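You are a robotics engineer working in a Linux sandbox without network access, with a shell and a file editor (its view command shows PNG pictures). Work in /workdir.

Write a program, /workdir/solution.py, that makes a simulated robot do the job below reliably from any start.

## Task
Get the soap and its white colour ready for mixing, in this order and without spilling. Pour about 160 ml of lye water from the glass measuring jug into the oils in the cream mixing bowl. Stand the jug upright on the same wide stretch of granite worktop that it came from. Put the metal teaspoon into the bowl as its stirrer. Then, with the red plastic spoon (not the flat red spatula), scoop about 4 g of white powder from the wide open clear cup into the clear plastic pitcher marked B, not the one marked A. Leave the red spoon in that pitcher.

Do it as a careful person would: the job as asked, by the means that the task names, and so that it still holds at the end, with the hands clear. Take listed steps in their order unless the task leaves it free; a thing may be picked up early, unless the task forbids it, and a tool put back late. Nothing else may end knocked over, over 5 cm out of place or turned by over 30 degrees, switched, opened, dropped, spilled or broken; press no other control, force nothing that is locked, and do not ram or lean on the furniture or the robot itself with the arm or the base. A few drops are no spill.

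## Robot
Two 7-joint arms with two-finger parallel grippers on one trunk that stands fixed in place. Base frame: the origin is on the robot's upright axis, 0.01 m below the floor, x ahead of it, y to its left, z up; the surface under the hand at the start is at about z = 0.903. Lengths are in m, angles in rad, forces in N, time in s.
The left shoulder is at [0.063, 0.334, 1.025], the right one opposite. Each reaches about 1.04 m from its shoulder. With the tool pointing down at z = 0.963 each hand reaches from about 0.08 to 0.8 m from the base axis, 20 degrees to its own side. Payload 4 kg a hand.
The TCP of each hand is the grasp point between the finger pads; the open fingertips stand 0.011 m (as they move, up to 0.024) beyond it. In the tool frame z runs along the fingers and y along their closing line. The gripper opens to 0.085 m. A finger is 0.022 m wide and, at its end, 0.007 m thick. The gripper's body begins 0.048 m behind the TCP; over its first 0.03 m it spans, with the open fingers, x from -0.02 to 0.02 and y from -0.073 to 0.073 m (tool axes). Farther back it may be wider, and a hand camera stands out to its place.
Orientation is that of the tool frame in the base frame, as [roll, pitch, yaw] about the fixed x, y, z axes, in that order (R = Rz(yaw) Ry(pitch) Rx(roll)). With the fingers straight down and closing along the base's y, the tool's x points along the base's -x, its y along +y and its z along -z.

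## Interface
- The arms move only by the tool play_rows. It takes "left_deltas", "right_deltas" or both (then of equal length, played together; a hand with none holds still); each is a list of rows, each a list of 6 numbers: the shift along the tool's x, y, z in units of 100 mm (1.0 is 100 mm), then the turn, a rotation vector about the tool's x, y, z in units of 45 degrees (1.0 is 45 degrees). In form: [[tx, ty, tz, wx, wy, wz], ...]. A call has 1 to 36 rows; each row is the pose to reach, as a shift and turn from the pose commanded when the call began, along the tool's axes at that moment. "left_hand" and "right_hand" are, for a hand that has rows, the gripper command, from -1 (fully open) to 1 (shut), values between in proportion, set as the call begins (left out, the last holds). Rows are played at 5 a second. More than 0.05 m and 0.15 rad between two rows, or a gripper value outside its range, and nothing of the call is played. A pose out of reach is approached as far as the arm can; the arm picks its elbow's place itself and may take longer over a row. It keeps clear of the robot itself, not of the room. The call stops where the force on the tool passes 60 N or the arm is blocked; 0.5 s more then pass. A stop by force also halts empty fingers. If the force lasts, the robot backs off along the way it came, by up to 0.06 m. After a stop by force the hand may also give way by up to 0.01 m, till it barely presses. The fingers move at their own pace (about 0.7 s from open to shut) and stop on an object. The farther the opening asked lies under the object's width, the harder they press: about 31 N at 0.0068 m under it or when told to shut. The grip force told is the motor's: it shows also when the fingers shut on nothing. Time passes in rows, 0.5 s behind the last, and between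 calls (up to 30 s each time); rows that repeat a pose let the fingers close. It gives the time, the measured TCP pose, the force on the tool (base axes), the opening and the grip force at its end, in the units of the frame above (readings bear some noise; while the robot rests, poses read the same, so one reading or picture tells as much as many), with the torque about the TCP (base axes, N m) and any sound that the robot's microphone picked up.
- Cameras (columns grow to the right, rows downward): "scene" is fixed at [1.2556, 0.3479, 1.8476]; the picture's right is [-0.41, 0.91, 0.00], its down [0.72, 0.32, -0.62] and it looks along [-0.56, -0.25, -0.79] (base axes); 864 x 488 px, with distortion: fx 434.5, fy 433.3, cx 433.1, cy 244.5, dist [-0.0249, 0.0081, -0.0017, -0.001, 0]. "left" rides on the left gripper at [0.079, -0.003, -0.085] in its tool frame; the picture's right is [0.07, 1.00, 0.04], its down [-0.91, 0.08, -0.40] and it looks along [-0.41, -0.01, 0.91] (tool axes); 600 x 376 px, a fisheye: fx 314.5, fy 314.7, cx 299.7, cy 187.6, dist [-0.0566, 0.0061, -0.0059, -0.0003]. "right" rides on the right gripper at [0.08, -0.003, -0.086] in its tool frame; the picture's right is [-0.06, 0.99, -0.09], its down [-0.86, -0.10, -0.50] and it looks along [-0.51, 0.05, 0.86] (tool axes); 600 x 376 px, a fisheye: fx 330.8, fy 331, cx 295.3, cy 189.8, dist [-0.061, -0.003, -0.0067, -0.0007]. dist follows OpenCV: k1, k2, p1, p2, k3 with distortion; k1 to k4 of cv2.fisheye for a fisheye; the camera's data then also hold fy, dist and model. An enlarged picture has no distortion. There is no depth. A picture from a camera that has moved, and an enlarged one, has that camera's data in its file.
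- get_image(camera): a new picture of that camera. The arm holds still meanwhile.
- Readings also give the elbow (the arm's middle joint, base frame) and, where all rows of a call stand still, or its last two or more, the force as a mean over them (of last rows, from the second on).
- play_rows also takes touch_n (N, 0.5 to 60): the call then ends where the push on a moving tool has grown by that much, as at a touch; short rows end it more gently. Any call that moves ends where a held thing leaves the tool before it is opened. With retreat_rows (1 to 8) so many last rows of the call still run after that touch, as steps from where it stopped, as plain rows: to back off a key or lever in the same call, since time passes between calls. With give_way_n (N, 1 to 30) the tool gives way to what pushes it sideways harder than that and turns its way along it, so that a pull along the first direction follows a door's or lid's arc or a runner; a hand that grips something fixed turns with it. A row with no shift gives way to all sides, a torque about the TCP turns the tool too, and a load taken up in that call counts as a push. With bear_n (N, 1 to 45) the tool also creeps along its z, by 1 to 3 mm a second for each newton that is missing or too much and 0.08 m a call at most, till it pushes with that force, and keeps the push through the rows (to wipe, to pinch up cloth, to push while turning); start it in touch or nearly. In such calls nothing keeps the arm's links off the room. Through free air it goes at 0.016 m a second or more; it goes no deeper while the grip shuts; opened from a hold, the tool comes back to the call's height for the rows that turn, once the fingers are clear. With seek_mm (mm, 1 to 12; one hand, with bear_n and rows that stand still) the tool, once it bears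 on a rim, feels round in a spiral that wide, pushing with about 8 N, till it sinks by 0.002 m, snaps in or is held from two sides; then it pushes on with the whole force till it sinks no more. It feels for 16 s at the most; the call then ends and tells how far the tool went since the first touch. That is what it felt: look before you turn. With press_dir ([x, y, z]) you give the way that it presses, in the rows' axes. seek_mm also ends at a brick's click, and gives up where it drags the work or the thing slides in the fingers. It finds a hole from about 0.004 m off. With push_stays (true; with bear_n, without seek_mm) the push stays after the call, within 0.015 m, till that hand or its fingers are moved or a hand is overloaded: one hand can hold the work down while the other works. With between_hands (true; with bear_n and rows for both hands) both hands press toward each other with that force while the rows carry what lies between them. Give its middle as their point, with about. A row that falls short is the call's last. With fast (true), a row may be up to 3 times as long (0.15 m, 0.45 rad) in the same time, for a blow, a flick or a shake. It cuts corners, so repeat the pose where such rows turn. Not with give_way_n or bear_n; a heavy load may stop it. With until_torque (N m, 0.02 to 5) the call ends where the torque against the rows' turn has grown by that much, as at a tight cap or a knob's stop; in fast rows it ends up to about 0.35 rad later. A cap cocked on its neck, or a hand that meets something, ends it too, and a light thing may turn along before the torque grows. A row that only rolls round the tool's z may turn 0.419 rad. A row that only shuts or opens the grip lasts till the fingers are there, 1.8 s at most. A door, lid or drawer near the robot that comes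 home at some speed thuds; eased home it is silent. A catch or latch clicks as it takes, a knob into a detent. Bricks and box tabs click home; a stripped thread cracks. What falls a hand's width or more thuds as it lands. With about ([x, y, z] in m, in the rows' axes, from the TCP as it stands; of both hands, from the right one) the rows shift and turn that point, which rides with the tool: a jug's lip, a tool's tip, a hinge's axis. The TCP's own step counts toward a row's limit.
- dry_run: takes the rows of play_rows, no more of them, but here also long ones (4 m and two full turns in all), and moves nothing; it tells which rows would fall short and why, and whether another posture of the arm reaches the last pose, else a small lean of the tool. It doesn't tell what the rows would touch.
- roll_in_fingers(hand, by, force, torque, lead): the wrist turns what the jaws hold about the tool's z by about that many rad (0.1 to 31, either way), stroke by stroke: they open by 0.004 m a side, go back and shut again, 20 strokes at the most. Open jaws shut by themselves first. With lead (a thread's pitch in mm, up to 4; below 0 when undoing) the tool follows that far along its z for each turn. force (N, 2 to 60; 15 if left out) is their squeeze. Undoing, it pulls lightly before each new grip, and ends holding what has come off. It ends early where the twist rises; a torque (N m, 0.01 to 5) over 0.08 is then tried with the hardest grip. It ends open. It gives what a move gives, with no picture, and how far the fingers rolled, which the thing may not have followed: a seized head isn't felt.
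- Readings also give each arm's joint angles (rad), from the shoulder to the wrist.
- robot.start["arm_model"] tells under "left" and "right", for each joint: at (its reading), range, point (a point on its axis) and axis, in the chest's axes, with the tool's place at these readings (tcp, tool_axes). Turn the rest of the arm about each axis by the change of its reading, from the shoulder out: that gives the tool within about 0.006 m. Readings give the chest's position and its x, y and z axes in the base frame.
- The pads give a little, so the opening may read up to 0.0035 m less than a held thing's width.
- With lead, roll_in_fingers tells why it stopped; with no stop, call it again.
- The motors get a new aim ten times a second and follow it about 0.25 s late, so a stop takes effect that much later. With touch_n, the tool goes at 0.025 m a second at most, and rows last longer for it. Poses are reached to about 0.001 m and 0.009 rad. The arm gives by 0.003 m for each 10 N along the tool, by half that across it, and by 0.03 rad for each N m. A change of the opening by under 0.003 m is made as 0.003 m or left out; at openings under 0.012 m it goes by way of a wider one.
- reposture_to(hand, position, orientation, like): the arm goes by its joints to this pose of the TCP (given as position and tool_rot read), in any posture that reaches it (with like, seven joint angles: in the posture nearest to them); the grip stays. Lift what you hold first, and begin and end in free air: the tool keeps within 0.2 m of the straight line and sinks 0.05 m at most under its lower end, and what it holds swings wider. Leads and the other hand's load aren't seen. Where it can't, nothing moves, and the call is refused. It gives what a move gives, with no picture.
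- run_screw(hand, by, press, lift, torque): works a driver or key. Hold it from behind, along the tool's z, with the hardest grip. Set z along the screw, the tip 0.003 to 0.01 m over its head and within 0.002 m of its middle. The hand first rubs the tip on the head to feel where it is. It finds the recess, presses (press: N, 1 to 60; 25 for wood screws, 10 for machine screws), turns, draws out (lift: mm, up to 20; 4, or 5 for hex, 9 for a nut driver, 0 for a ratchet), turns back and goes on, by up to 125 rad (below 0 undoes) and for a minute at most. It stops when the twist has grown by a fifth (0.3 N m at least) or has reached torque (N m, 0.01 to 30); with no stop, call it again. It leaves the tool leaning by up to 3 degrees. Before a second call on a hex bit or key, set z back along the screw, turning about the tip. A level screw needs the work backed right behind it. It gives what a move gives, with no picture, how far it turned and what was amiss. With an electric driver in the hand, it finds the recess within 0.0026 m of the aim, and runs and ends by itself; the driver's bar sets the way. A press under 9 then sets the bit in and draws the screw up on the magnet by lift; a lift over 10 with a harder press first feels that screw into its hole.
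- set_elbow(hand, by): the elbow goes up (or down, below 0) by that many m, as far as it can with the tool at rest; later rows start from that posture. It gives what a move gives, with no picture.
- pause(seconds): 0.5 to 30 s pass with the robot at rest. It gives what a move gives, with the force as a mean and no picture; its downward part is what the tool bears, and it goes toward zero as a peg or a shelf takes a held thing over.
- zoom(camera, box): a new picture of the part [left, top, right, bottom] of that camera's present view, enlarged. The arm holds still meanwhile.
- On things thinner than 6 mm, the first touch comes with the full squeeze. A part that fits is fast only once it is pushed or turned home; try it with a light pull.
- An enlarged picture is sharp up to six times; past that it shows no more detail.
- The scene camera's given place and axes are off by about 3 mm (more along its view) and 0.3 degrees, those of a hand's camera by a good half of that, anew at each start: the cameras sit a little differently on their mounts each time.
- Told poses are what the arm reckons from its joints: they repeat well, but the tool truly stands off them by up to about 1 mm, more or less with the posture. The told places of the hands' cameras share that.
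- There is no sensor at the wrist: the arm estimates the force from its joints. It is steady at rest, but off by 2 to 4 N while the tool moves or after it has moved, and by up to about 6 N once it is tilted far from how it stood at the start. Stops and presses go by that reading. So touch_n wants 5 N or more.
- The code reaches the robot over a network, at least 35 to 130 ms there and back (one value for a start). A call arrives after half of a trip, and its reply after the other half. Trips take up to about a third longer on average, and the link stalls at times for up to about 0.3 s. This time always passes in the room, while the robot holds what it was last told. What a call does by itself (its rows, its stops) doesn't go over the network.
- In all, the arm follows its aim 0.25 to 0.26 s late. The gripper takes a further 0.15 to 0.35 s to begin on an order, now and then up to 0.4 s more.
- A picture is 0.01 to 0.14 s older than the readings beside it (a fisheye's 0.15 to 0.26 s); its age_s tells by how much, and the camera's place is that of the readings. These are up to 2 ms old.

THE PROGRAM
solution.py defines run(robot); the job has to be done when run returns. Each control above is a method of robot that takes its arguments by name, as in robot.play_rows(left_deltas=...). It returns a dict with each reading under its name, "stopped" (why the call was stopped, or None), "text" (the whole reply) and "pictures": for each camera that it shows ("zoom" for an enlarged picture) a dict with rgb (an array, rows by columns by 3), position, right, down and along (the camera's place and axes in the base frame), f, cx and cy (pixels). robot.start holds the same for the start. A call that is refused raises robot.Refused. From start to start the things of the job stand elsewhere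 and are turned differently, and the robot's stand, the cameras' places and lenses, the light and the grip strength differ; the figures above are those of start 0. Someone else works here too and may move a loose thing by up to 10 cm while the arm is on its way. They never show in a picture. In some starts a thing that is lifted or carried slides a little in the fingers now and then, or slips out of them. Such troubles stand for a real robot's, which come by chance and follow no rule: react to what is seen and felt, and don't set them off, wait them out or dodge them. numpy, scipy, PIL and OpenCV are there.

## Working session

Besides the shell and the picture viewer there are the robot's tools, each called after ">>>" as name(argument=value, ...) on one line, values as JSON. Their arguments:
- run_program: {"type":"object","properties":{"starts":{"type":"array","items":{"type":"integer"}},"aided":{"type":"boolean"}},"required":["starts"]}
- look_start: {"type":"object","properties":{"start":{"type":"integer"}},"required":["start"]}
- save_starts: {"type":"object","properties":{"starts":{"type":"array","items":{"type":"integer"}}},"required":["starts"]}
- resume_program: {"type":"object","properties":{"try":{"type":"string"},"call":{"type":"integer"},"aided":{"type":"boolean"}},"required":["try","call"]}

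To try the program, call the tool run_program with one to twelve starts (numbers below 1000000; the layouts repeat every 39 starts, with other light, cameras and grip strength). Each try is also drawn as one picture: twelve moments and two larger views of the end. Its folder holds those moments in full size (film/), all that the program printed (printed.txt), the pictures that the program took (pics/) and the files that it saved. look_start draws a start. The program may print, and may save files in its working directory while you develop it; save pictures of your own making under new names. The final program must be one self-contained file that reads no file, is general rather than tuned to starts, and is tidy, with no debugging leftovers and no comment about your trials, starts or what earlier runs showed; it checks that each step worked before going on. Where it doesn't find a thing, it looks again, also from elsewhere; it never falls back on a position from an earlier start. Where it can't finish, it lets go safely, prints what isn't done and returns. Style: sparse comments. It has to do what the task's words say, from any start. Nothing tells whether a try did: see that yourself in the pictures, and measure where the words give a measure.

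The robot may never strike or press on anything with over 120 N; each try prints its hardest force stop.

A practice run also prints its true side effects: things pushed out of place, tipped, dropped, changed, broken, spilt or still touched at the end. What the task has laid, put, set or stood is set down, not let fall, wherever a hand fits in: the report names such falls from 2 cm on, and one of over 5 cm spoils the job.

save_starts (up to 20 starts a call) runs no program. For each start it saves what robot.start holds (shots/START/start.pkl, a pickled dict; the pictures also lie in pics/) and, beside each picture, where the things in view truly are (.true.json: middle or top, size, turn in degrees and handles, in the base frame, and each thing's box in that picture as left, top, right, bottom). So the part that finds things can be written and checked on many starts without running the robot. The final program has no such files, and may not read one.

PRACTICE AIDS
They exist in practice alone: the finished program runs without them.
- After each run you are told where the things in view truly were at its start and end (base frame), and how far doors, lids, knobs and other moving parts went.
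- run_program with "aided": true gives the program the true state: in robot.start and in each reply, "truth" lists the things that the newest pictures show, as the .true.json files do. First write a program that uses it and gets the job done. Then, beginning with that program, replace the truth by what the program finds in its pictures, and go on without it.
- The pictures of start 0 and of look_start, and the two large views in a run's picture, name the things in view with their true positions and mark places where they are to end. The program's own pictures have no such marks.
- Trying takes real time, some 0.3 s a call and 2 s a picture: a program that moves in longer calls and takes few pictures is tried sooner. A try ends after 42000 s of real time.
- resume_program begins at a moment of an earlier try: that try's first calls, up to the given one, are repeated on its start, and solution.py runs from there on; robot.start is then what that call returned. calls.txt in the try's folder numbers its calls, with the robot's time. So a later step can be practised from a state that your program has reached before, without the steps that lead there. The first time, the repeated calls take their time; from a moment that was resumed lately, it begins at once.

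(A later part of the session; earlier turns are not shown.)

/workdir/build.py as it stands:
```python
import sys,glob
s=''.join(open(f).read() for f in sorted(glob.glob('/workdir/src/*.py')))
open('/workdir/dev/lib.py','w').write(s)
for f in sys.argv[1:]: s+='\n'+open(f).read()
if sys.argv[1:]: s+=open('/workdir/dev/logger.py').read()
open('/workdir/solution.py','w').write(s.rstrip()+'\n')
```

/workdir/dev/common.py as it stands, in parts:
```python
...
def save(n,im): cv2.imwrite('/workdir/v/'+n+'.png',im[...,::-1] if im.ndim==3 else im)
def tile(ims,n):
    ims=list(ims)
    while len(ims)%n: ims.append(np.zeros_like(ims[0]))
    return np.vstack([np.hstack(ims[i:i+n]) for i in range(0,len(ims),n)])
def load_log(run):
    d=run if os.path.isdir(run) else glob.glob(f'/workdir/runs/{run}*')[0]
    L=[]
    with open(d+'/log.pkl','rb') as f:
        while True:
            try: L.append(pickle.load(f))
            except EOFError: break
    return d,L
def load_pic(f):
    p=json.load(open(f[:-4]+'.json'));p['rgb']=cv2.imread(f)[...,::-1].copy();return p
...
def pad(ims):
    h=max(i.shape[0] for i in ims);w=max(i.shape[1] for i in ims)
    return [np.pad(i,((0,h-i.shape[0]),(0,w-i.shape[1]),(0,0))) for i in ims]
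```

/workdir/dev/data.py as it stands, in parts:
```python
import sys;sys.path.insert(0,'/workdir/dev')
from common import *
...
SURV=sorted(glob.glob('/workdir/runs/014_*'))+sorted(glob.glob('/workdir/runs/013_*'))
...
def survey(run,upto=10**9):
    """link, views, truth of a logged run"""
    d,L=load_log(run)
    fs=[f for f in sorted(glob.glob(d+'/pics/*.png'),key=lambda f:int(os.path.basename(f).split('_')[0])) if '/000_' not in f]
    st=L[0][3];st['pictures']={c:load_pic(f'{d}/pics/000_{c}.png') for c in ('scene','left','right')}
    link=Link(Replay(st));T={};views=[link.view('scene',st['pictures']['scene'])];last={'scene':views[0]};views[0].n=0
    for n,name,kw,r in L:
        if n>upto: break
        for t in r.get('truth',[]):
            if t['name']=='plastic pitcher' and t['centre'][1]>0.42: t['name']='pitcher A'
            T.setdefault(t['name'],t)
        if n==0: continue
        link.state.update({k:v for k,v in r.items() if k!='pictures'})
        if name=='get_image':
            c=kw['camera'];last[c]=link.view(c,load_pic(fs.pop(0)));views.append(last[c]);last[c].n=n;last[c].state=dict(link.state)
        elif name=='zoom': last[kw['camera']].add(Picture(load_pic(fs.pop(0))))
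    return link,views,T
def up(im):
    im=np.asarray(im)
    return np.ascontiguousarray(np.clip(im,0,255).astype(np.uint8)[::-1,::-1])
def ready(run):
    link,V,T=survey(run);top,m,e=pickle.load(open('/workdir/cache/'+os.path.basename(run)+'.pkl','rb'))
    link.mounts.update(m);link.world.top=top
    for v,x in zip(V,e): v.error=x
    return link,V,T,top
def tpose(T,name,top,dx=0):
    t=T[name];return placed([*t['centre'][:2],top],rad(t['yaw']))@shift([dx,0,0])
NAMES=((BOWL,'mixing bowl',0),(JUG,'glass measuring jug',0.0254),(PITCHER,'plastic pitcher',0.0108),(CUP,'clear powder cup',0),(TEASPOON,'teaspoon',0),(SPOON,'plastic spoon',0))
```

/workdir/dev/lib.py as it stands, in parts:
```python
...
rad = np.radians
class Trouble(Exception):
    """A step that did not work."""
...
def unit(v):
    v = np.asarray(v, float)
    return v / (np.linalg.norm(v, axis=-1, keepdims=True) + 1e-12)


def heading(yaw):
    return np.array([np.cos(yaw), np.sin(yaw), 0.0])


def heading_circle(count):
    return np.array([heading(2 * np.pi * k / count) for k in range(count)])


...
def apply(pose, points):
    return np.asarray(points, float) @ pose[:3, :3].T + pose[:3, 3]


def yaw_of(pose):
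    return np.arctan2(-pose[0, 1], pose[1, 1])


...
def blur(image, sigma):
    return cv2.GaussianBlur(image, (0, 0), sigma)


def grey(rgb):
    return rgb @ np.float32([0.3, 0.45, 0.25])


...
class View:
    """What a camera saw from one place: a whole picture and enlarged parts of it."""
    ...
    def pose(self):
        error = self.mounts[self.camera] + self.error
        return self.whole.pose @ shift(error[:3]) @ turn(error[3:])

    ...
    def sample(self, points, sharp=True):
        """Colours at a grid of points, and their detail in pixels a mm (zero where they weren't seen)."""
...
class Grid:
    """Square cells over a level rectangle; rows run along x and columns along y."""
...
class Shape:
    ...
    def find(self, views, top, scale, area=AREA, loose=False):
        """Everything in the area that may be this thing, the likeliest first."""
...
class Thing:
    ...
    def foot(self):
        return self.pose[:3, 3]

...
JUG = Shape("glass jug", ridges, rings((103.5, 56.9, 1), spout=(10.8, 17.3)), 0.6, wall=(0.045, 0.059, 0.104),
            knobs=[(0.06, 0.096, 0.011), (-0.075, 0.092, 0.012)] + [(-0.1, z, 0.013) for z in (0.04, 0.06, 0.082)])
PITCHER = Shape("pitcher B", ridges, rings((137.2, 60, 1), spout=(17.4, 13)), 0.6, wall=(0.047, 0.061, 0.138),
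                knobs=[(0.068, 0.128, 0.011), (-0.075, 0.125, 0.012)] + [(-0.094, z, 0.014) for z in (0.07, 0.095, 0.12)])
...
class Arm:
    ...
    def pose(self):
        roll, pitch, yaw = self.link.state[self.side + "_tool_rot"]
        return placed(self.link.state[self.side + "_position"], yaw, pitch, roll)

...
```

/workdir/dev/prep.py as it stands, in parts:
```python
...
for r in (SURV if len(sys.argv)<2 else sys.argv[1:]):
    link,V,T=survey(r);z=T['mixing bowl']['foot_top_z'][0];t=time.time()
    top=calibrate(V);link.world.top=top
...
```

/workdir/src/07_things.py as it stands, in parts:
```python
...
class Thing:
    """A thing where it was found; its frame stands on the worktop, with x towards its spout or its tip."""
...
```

View /workdir/v/a.png

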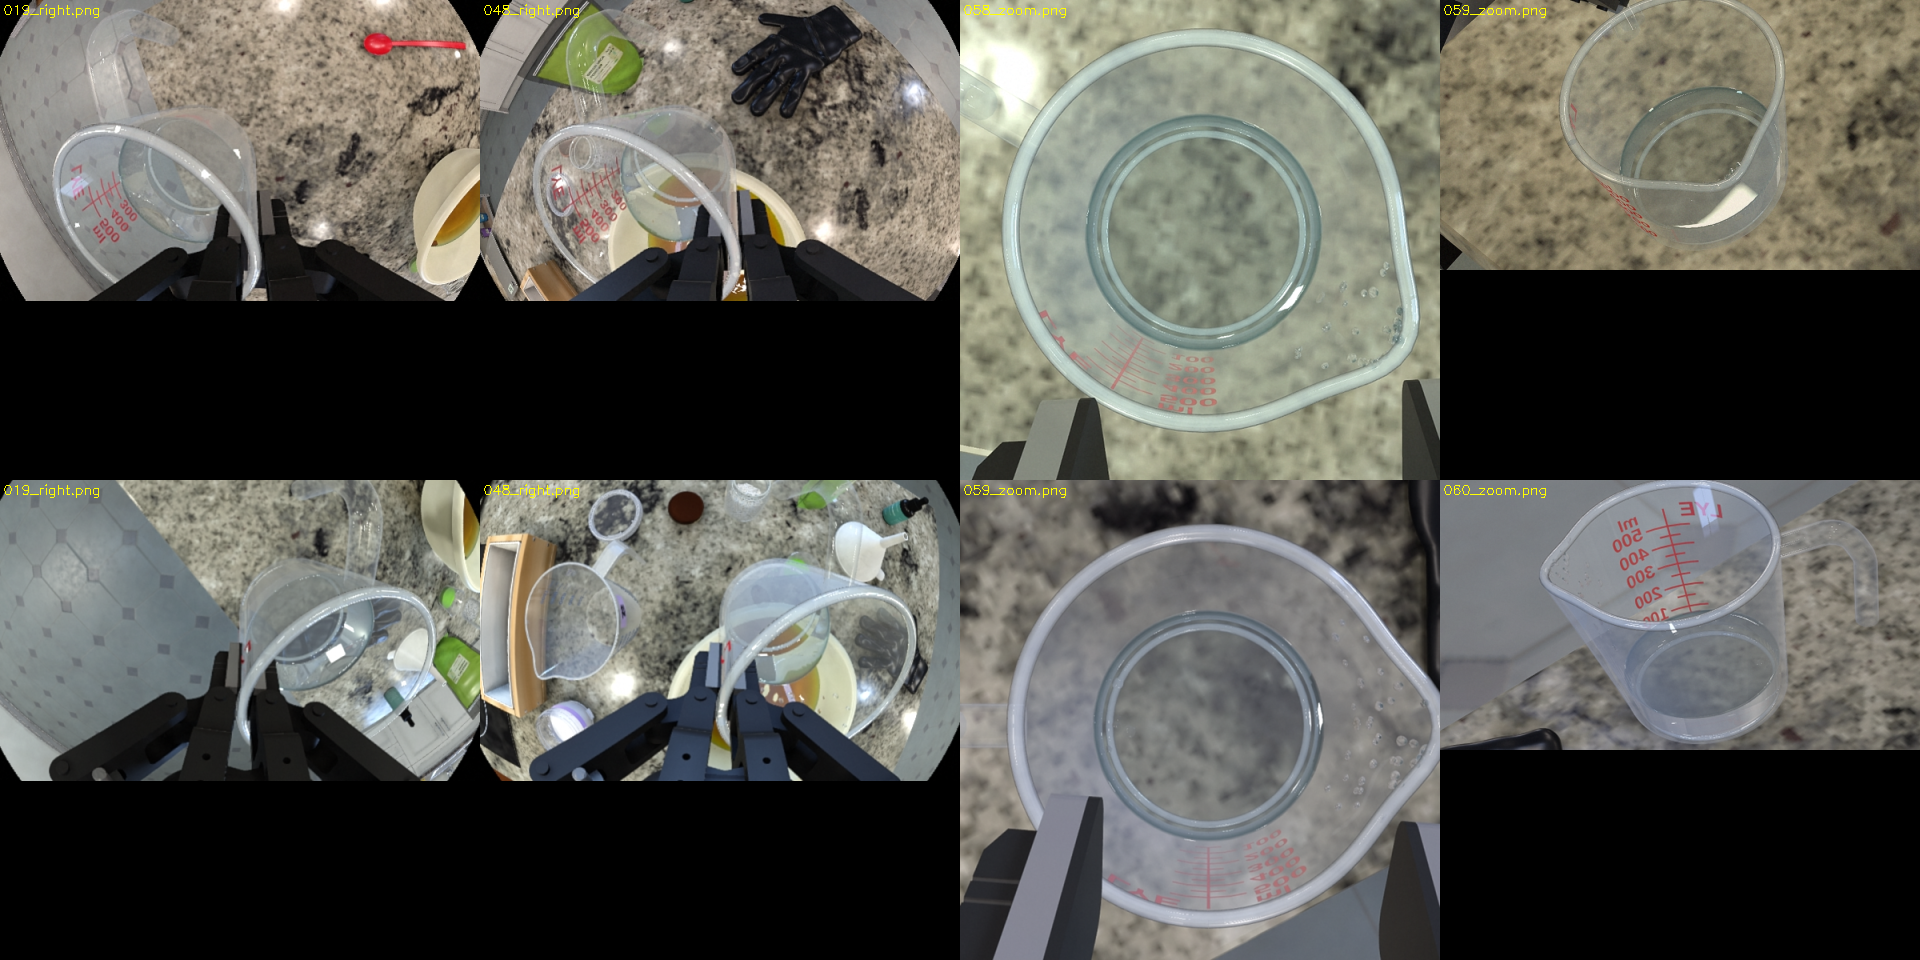

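```bash
cd /workdir && cat > /tmp/t.py <<'E'
import sys;sys.path.insert(0,'/workdir/dev')
from data import *
ims=[]
zs=np.arange(0.005,0.075,0.00025)
def unwrap(v,J):
    d=J.foot-v.eye;a=np.arctan2(d[1],d[0])+rad(np.arange(-75,75,1.0))
    r=0.0416+(zs-0.006)*(0.0062/0.042)
    P=J.foot+np.stack([r[:,None]*np.cos(a),r[:,None]*np.sin(a),zs[:,None]+0*a],-1)*J.scale
    return v.sample(P)
for r in SURV[:6]:
    link,V,T,top=ready(r);s=T['mixing bowl']['size'][0]/0.235
    P=tpose(T,'glass measuring jug',top,0.0254*s);J=JUG.find(V,top,s,(P[:2,3]-0.1,P[:2,3]+0.1))[0]
    U=[unwrap(v,J) for v in V];k=np.argsort([-u[1].mean() for u in U])[:4]
    for i in k:
        im=np.uint8(np.clip(U[i][0]*(U[i][1]>0)[...,None],0,255))[::-1].copy();d=V[i].eye-J.foot
        cv2.putText(im,'%.0f %.1f'%(np.degrees(np.arctan2(d[2]-0.05,np.hypot(*d[:2])+0.047)),U[i][1].mean()),(2,12),0,0.4,(255,255,0),1);ims.append(im)
save('a',tile(ims,12))
E
python3 /tmp/t.py
```

```text
(no output)
```

View /workdir/v/a.png

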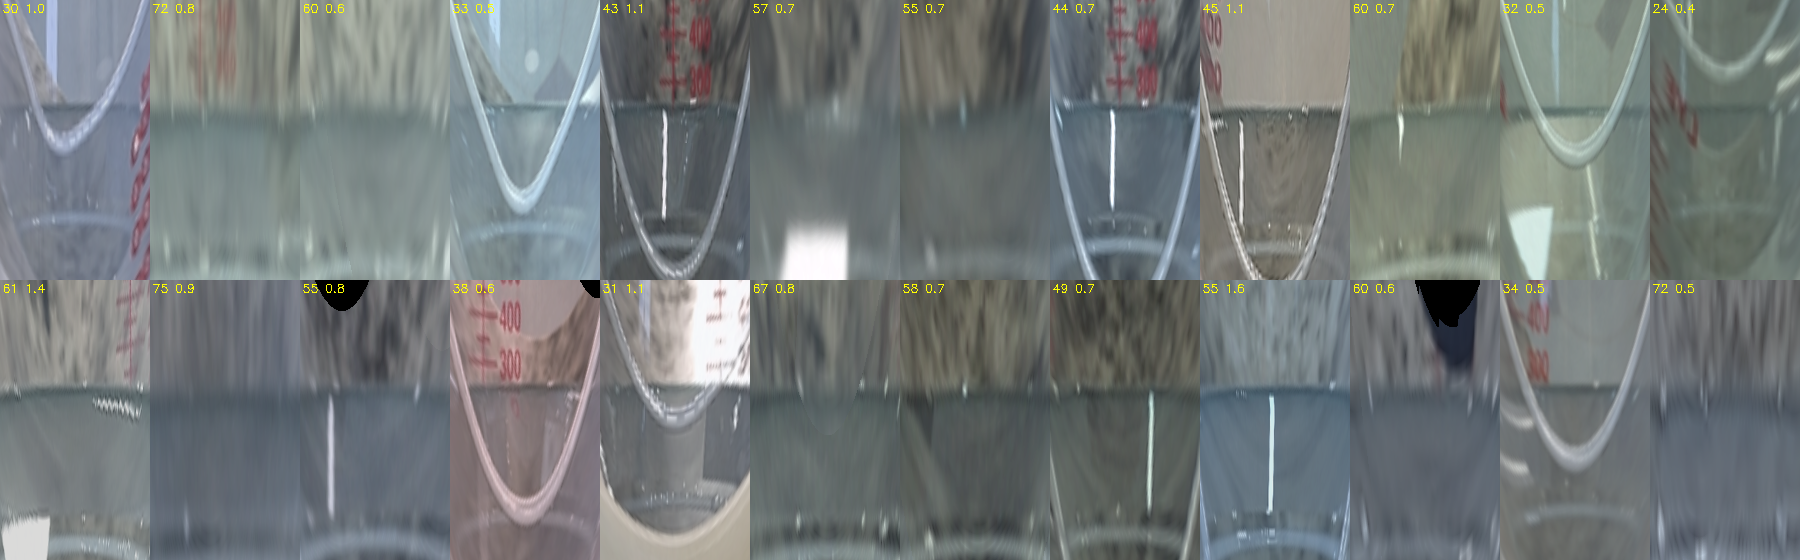

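```bash
cd /workdir && cat > src/09_amounts.py <<'E'


# ---------------------------------------------------------------- amounts

def lye_in(jug, views):
    """Millilitres in the jug, from the height of the dark bluish edge that the lye makes on its far wall."""
    heights = np.arange(0.012, 0.085, 0.00025)
    radii = (0.0407 + 0.148 * heights)[:, None, None]
    evidence = np.zeros(len(heights))
    for view in views:
        away = jug.foot - view.eye
        arc = np.array([heading(np.arctan2(away[1], away[0]) + angle) for angle in rad(np.arange(-60, 60))])
        rgb, detail = view.sample(jug.foot + (radii * arc + heights[:, None, None] * Z) * jug.scale)
        tone = np.log(blur(rgb, 2.0) + 15) @ np.float32([2.5, -1, -1])
        sharpness = np.minimum(detail * np.linalg.norm(unit(away)[:2]), 1.5)
        evidence += np.median(np.gradient(tone, axis=0) * sharpness, axis=1)
    if evidence.max() < 0.005:
        raise Trouble("the level of the lye was not seen")
    marks = [0.006, 0.0131, 0.0216, 0.036, 0.0503, 0.0624, 0.0744, 0.086]
    return np.interp(heights[np.argmax(evidence)], marks, [0, 50, 100, 200, 300, 400, 500, 600]) * jug.scale ** 3,evidence
E
python3 build.py; cat > /tmp/t.py <<'E'
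import sys;sys.path.insert(0,'/workdir/dev')
from data import *
def rep(tag,J,V):
    ml,e=lye_in(J,V);k=e.argmax();o=e.copy();o[max(k-16,0):k+16]=0
    print(tag,'s %.3f ml %.0f z %.1f peak %.3f other %.3f at %.1f'%(J.scale,ml,12+k/4,e.max(),o.max(),12+o.argmax()/4))
for r in SURV:
    link,V,T,top=ready(r);s=T['mixing bowl']['size'][0]/0.235
    P=tpose(T,'glass measuring jug',top,0.0254*s);J=JUG.find(V,top,s,(P[:2,3]-0.1,P[:2,3]+0.1))[0]
    rep(r[-3:],J,V)
M={'scene':np.zeros(6)}
for r in ('012_start27','012_start15'):
    d,L=load_log(r);fs=sorted(glob.glob(d+'/pics/*.png'))
    for sel,n in (([f for f in fs if '/009_' in f or '/010_' in f],12),(fs[-3:-1],999)):
        T={}
        for l in L:
            if l[0]<n: T.update({t['name']:t for t in l[3].get('truth',[])})
        s=T['mixing bowl']['size'][0]/0.235;top=T['mixing bowl']['foot_top_z'][0];P=tpose(T,'glass measuring jug',top,0.0254*s)
        v=View('scene',load_pic(sel[1]),M);J=JUG.find([v],top,s,(P[:2,3]-0.1,P[:2,3]+0.1))[0];rep(r,J,[v])
# geometric tilt -> remaining
g=np.mgrid[-70:80:1.,-60:60:1.,6.25:104:0.5].reshape(3,-1).T;a=np.arctan2(g[:,1],g[:,0])
R=40.7+0.148*g[:,2]+10.8*np.exp(-(a/rad(17.3))**2)*np.clip((g[:,2]-75)/29,0,1)**1.5
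g=g[np.hypot(g[:,0],g[:,1])<R]
for t in range(36,70,3):
    c,sn=np.cos(rad(t)),np.sin(rad(t));print(t,[(( g[:,2]*c-g[:,0]*sn)<104*c-66*sn+h).sum()*0.5/1000*1.07//1 for h in (0,2,4)])
E
python3 /tmp/t.py; cat runs/012_start27/times.txt | sed -n 18,38p
```

```text
t39 s 1.000 ml 289 z 48.8 peak 0.039 other 0.002 at 22.2
t40 s 1.000 ml 289 z 48.8 peak 0.074 other 0.019 at 64.5
t41 s 1.004 ml 286 z 47.8 peak 0.051 other 0.004 at 16.2
t44 s 0.996 ml 282 z 48.2 peak 0.061 other 0.002 at 20.2
t48 s 1.000 ml 287 z 48.5 peak 0.064 other 0.004 at 81.5
t50 s 0.996 ml 282 z 48.2 peak 0.069 other 0.007 at 13.5
t52 s 1.021 ml 302 z 48.0 peak 0.098 other 0.008 at 17.5
t53 s 0.991 ml 275 z 47.8 peak 0.019 other 0.008 at 14.2
t56 s 0.996 ml 284 z 48.5 peak 0.067 other 0.021 at 63.0
t58 s 1.021 ml 304 z 48.2 peak 0.106 other 0.008 at 52.2
t59 s 1.021 ml 302 z 48.0 peak 0.070 other 0.005 at 52.0
t63 s 0.991 ml 280 z 48.5 peak 0.059 other 0.009 at 52.5
t16 s 1.004 ml 291 z 48.5 peak 0.039 other 0.004 at 20.5
rt7 s 1.004 ml 289 z 48.2 peak 0.106 other 0.010 at 18.2
012_start27 s 1.000 ml 286 z 48.2 peak 0.104 other 0.022 at 12.8
012_start27 s 1.000 ml 134 z 26.5 peak 0.098 other 0.005 at 60.8
012_start15 s 0.991 ml 284 z 49.0 peak 0.075 other 0.008 at 18.0
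012_start15 s 0.991 ml 97 z 21.5 peak 0.047 other 0.011 at 25.5
36 [np.float64(363.0), np.float64(384.0), np.float64(406.0)]
39 [np.float64(322.0), np.float64(344.0), np.float64(366.0)]
42 [np.float64(280.0), np.float64(302.0), np.float64(324.0)]
45 [np.float64(236.0), np.float64(258.0), np.float64(278.0)]
48 [np.float64(194.0), np.float64(215.0), np.float64(236.0)]
51 [np.float64(157.0), np.float64(175.0), np.float64(195.0)]
54 [np.float64(123.0), np.float64(140.0), np.float64(158.0)]
57 [np.float64(93.0), np.float64(108.0), np.float64(125.0)]
60 [np.float64(67.0), np.float64(81.0), np.float64(95.0)]
63 [np.float64(45.0), np.float64(57.0), np.float64(69.0)]
66 [np.float64(27.0), np.float64(36.0), np.float64(47.0)]
69 [np.float64(13.0), np.float64(20.0), np.float64(28.0)]
17 play_rows real 65.6 sim 29.9
18 get_image real 2.4 sim None
19 get_image real 1.6 sim None
20 play_rows real 32.7 sim 32.1
21 play_rows real 190.0 sim 36.1
22 zoom real 4.9 sim None
23 pause real 67.1 sim 37.2
24 zoom real 3.1 sim None
25 pause real 71.7 sim 38.2
26 zoom real 3.9 sim None
27 get_image real 4.7 sim None
28 play_rows real 119.2 sim 40.7
29 pause real 3.5 sim 42.7
30 zoom real 2.4 sim None
31 pause real 2.8 sim 44.8
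32 zoom real 1.3 sim None
33 pause real 3.1 sim 46.9
34 zoom real 1.4 sim None
35 pause real 2.7 sim 49.0
36 zoom real 2.2 sim None
37 pause real 2.9 sim 51.0
```

```bash
cd /workdir; cat > /tmp/t.py <<'E'
import sys;sys.path.insert(0,'/workdir/dev')
from data import *
ims=[]
zs=np.arange(0.135,0.07,-0.0005)
def unwrap(v,J):
    a=rad(np.arange(100,170,0.5));r=0.0464+zs*(0.0136/0.137)
    P=apply(J.pose,np.stack([r[:,None]*np.cos(a),r[:,None]*np.sin(a),zs[:,None]+0*a],-1)*J.scale)
    return v.sample(P)
for r in SURV[:9]:
    link,V,T,top=ready(r);s=T['mixing bowl']['size'][0]/0.235
    P=tpose(T,'plastic pitcher',top,0.0108*s);J=PITCHER.find(V,top,s,(P[:2,3]-0.1,P[:2,3]+0.1))[0]
    U=[unwrap(v,J) for v in V];n=J.pose[:3,:3]@heading(rad(135))
    q=[u[1].min()*abs(unit(J.foot+0.11*Z+0.057*n-v.eye)@n) for u,v in zip(U,V)];k=np.argsort(q)[::-1][:4]
    for i in k:
        im=np.uint8(np.clip(U[i][0]*(U[i][1]>0)[...,None],0,255)).copy()
        cv2.putText(im,'%.2f'%q[i],(2,12),0,0.4,(255,255,0),1);ims.append(im)
save('a',tile(ims,12))
E
python3 /tmp/t.py
```

```text
(no output)
```

View /workdir/v/a.png

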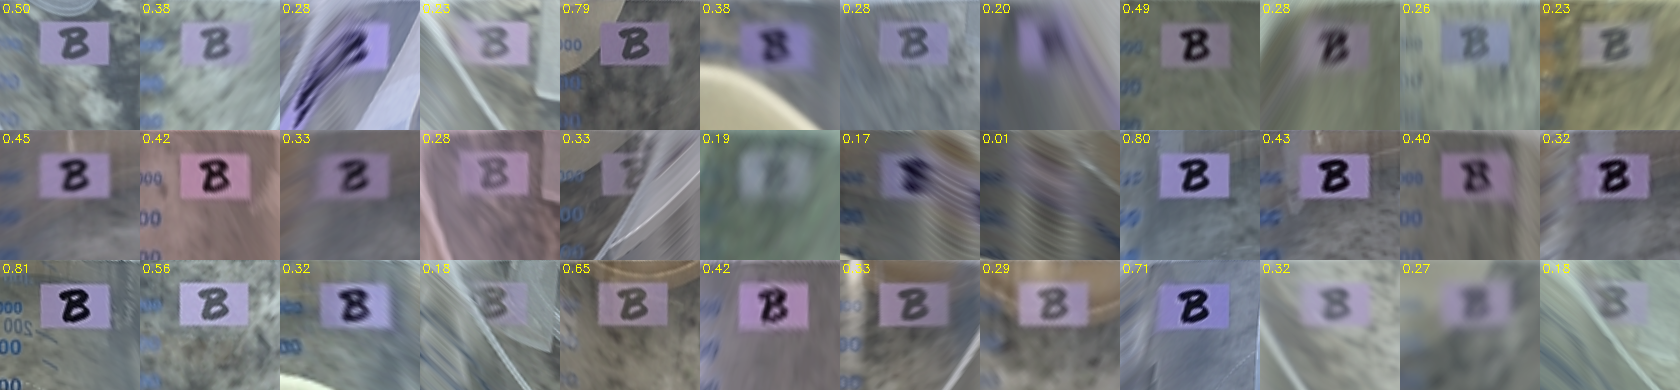

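```bash
cd /workdir && cat > /tmp/t.py <<'E'
import sys;sys.path.insert(0,'/workdir/dev')
from data import *
from multiprocessing import Pool
cv2.setNumThreads(1)
zs=np.arange(0.135,0.09,-0.0005)
def unwrap(v,J):
    a=rad(np.arange(100,260,0.5));r=0.0464+zs*(0.0136/0.137)
    P=apply(J.pose,np.stack([r[:,None]*np.cos(a),r[:,None]*np.sin(a),zs[:,None]+0*a],-1)*J.scale)
    rgb,d=v.sample(P);w=(d*np.abs((unit(P-v.eye)*unit((P-J.foot)*[1,1,0])).sum(-1)))**4
    return rgb*w[...,None],w
def one(r):
    link,V,T,top=ready(r);s=T['mixing bowl']['size'][0]/0.235;PITCHER.least=0.35
    F=PITCHER.find(V,top,s,((0.2,0),(1.1,0.9)))[:2];ims=[]
    print(r[-3:],[(f.foot[:2].round(2),round(f.score,2)) for f in F],T.get('pitcher A',{}).get('centre'))
    for J in F:
        U=[unwrap(v,J) for v in V];ims.append(np.uint8(np.clip(sum(u[0] for u in U)/(sum(u[1] for u in U)[...,None]+1e-9),0,255)))
    return (ims+[ims[0]*0])[:2]
with Pool(2) as p: ims=sum(p.map(one,SURV[:8]),[])
m=np.mean([i[10:80,35:115] for i in ims[::2]],axis=0);m=cv2.resize(np.uint8(m),None,fx=5,fy=5)
for k in range(0,400,50): m[:,k]=0;m[min(k,349)]=0
save('a',np.hstack(pad([tile(ims,4),m]))[:,:1700])
E
python3 /tmp/t.py
```

```text
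t39 [(array([0.63, 0.15]), np.float64(1.52)), (array([0.73, 0.5 ]), np.float64(0.71))] [0.542, 0.684, 0.976]
t44 [(array([0.63, 0.19]), np.float64(1.61)), (array([0.51, 0.71]), np.float64(0.47))] [0.526, 0.713, 0.964]
t50 [(array([0.62, 0.15]), np.float64(1.55))] [0.579, 0.7, 0.971]
t52 [(array([0.67, 0.21]), np.float64(1.55)), (array([0.37, 0.61]), np.float64(0.92))] None
t40 [(array([0.79, 0.05]), np.float64(1.05))] None
t41 [(array([0.56, 0.13]), np.float64(1.73)), (array([0.54, 0.65]), np.float64(1.34))] [0.552, 0.654, 0.966]
t48 [(array([0.59, 0.26]), np.float64(1.45)), (array([0.6 , 0.66]), np.float64(0.45))] None
t53 [(array([0.6 , 0.16]), np.float64(1.75)), (array([0.44, 0.73]), np.float64(0.52))] None
```

View /workdir/v/a.png

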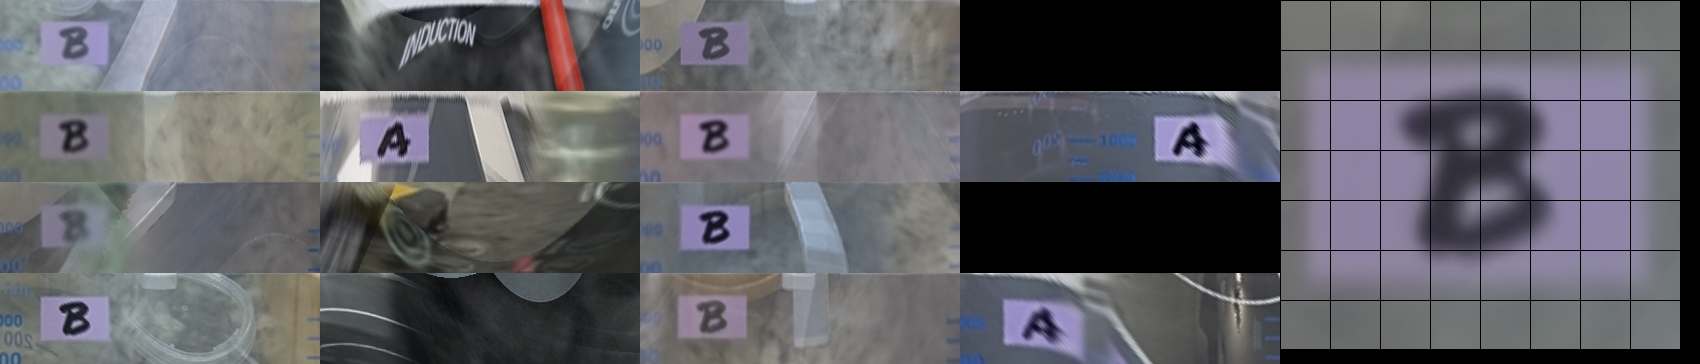

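```bash
cd /workdir && cat >> src/07_things.py <<'E'

LETTERS = {"A": [(8, 34), (26, 6), (33, 33), (30, 22), (12, 25)],
           "B": [(8, 9), (17, 6), (27, 5), (32, 9), (27, 15), (19, 18), (28, 19), (33, 26), (25, 31), (12, 33), (16, 9)]}


def letter_on(pitcher, views):
    """Reads the label under a pitcher's rim."""
    heights = np.arange(0.132, 0.094, -0.0005)[:, None, None]
    outward = np.array([heading(yaw_of(pitcher.pose) + angle) for angle in rad(np.arange(115, 160, 0.5))])
    points = pitcher.foot + ((0.0464 + 0.1 * heights) * outward + heights * Z) * pitcher.scale
    label = np.zeros(points.shape[:2], np.float32)
    for view in views:
        rgb, detail = view.sample(points)
        label += np.log(grey(rgb) + 15) * np.min(detail * np.abs((unit(points - view.eye) * outward).sum(axis=2))) ** 2
    likeness = {None: 0.5}
    for letter, stroke in LETTERS.items():
        pattern = cv2.polylines(np.ones((38, 42), np.float32), [np.int32(stroke)], False, 0, 5)
        likeness[letter] = cv2.matchTemplate(label, blur(pattern, 1.5), cv2.TM_CCOEFF_NORMED).max()
    print(likeness)
    return max(likeness, key=likeness.get)
E
python3 build.py; sed -i '/    print(likeness)/d' src/07_things.py; cat > /tmp/t.py <<'E'
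import sys;sys.path.insert(0,'/workdir/dev')
from data import *
acc=0
for r in SURV:
    link,V,T,top=ready(r);s=T['mixing bowl']['size'][0]/0.235
    letter_on(Thing(PITCHER,tpose(T,'plastic pitcher',top,0.0108*s),s,1),V)
    if 'pitcher A' in T: print('   A:',end='');letter_on(Thing(PITCHER,tpose(T,'pitcher A',top+0.004,0.0108*s),s,1),V)
    b=tpose(T,'mixing bowl',top)[:3,3]
    zs=np.arange(0.125,-0.005,-0.002);rs=np.arange(0.04,0.125,0.001);M=np.zeros((len(zs),len(rs)))
    for v in V:
        for i,z in enumerate(zs):
            rgb,d=v.sample(b+(rs[:,None,None]*heading_circle(36)+z*Z)*s,False)
            M[i]+=(np.abs(np.gradient(np.log(rgb+20),axis=0)).sum(-1)*(d>0.3)).mean(1)
    acc=acc+M
im=cv2.resize(np.uint8(acc/acc.max()*255),None,fx=6,fy=12,interpolation=cv2.INTER_CUBIC);im=cv2.applyColorMap(im,cv2.COLORMAP_TURBO)[...,::-1].copy()
for r in range(40,125,10):
    for z in range(0,125,10): cv2.circle(im,((r-40)*6+3,(125-z)*6+6),2,(255,255,255),-1);cv2.putText(im,str(z),(0,(125-z)*6),0,0.4,(255,255,255))
    cv2.putText(im,str(r),((r-40)*6,12),0,0.4,(255,255,255))
link,V,T,top=ready(SURV[4]);b=tpose(T,'mixing bowl',top)[:3,3];u=unit(np.cross(Z,b-V[0].eye))
G=Grid((-0.06,-0.14),(0.2,0.14),1/3000);side=up(V[0].sample(b+G.xy[...,:1]*Z+G.xy[...,1:]*u)[0])
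save('a',cv2.resize(np.hstack(pad([im,side])),None,fx=0.8,fy=0.8))
E
python3 /tmp/t.py | sed 's/np.float32//g' | cut -c1-70; python3 build.py
```

```text
{None: 0.5, 'A': (0.5545739), 'B': (0.9426661)}
   A:{None: 0.5, 'A': (0.89050865), 'B': (0.65411437)}
{None: 0.5, 'A': (0.53476566), 'B': (0.9222472)}
{None: 0.5, 'A': (0.57342654), 'B': (0.91023374)}
   A:{None: 0.5, 'A': (0.85577357), 'B': (0.56068635)}
{None: 0.5, 'A': (0.5497763), 'B': (0.91472685)}
   A:{None: 0.5, 'A': (0.8769109), 'B': (0.5804352)}
{None: 0.5, 'A': (0.6224287), 'B': (0.7927042)}
{None: 0.5, 'A': (0.53146124), 'B': (0.9225663)}
   A:{None: 0.5, 'A': (0.33530667), 'B': (0.5948263)}
{None: 0.5, 'A': (0.5420466), 'B': (0.935846)}
{None: 0.5, 'A': (0.61881465), 'B': (0.93702936)}
{None: 0.5, 'A': (0.5525607), 'B': (0.9216538)}
{None: 0.5, 'A': (0.501216), 'B': (0.8041062)}
{None: 0.5, 'A': (0.6066031), 'B': (0.9127717)}
   A:{None: 0.5, 'A': (0.87032926), 'B': (0.5654754)}
{None: 0.5, 'A': (0.58306813), 'B': (0.91667396)}
   A:{None: 0.5, 'A': (0.8801134), 'B': (0.5844745)}
{None: 0.5, 'A': (0.56240094), 'B': (0.9245773)}
   A:{None: 0.5, 'A': (0.8588574), 'B': (0.536343)}
{None: 0.5, 'A': (0.56005967), 'B': (0.9320165)}
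```

View /workdir/v/a.png

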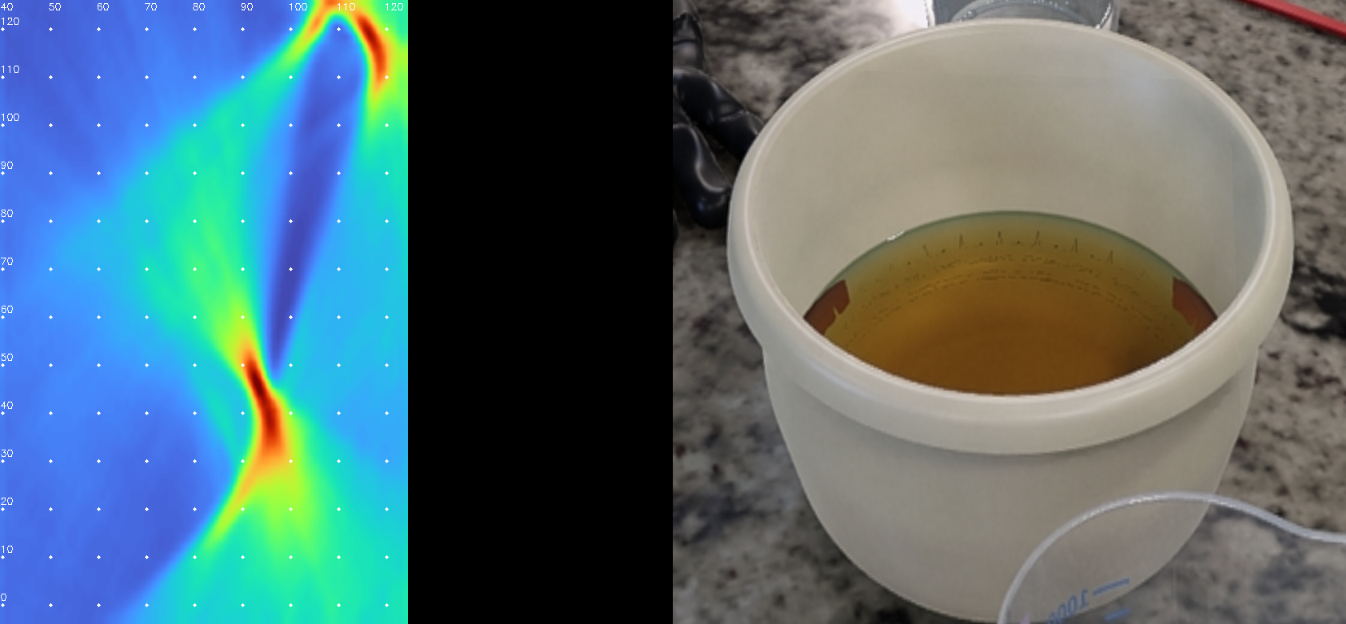

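```bash
cd /workdir && sed -i 's/likeness = {None: 0.5}/likeness = {None: 0.68}/' src/07_things.py; ls runs/021_start65/pics | grep png | tr '\n' ' '; python3 - <<'E'
import sys;sys.path.insert(0,'/workdir/dev')
from common import *
fs=sorted(glob.glob('/workdir/runs/021_start65/pics/*.png'))
ims=[]
for i,f in enumerate(fs):
    if f.endswith('_left.png') and '/000' not in f and all('zoom' in g for g in fs[i+1:i+4]) and len(fs[i+1:i+4])==3:
        col=[]
        for g in fs[i+1:i+4]:
            im=load_pic(g)['rgb'];h,w=im.shape[:2];im=cv2.resize(im[:,(w-h)//2:(w+h)//2],(300,300),interpolation=cv2.INTER_AREA);cv2.putText(im,os.path.basename(g)[:3],(3,14),0,0.45,(255,255,0),1);col.append(im)
        ims.append(np.vstack(col))
save('a',np.hstack(ims))
E
```

```text
000_left.png 000_right.png 000_scene.png 001_zoom.png 002_zoom.png 003_zoom.png 015_zoom.png 017_right.png 018_zoom.png 021_right.png 022_zoom.png 044_right.png 045_zoom.png 048_left.png 049_zoom.png 050_zoom.png 051_zoom.png 056_left.png 057_zoom.png 058_zoom.png 059_zoom.png 062_left.png 063_zoom.png 066_zoom.png 073_left.png 074_zoom.png 075_zoom.png 076_zoom.png 079_left.png 080_zoom.png 083_zoom.png 090_left.png 091_zoom.png 092_zoom.png 093_zoom.png 095_left.png 096_zoom.png 099_zoom.png 106_left.png 107_zoom.png 108_zoom.png 109_zoom.png 111_left.png 112_zoom.png 115_zoom.png 121_left.png 122_zoom.png 123_zoom.png 124_zoom.png 126_left.png 127_zoom.png 130_zoom.png 
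```

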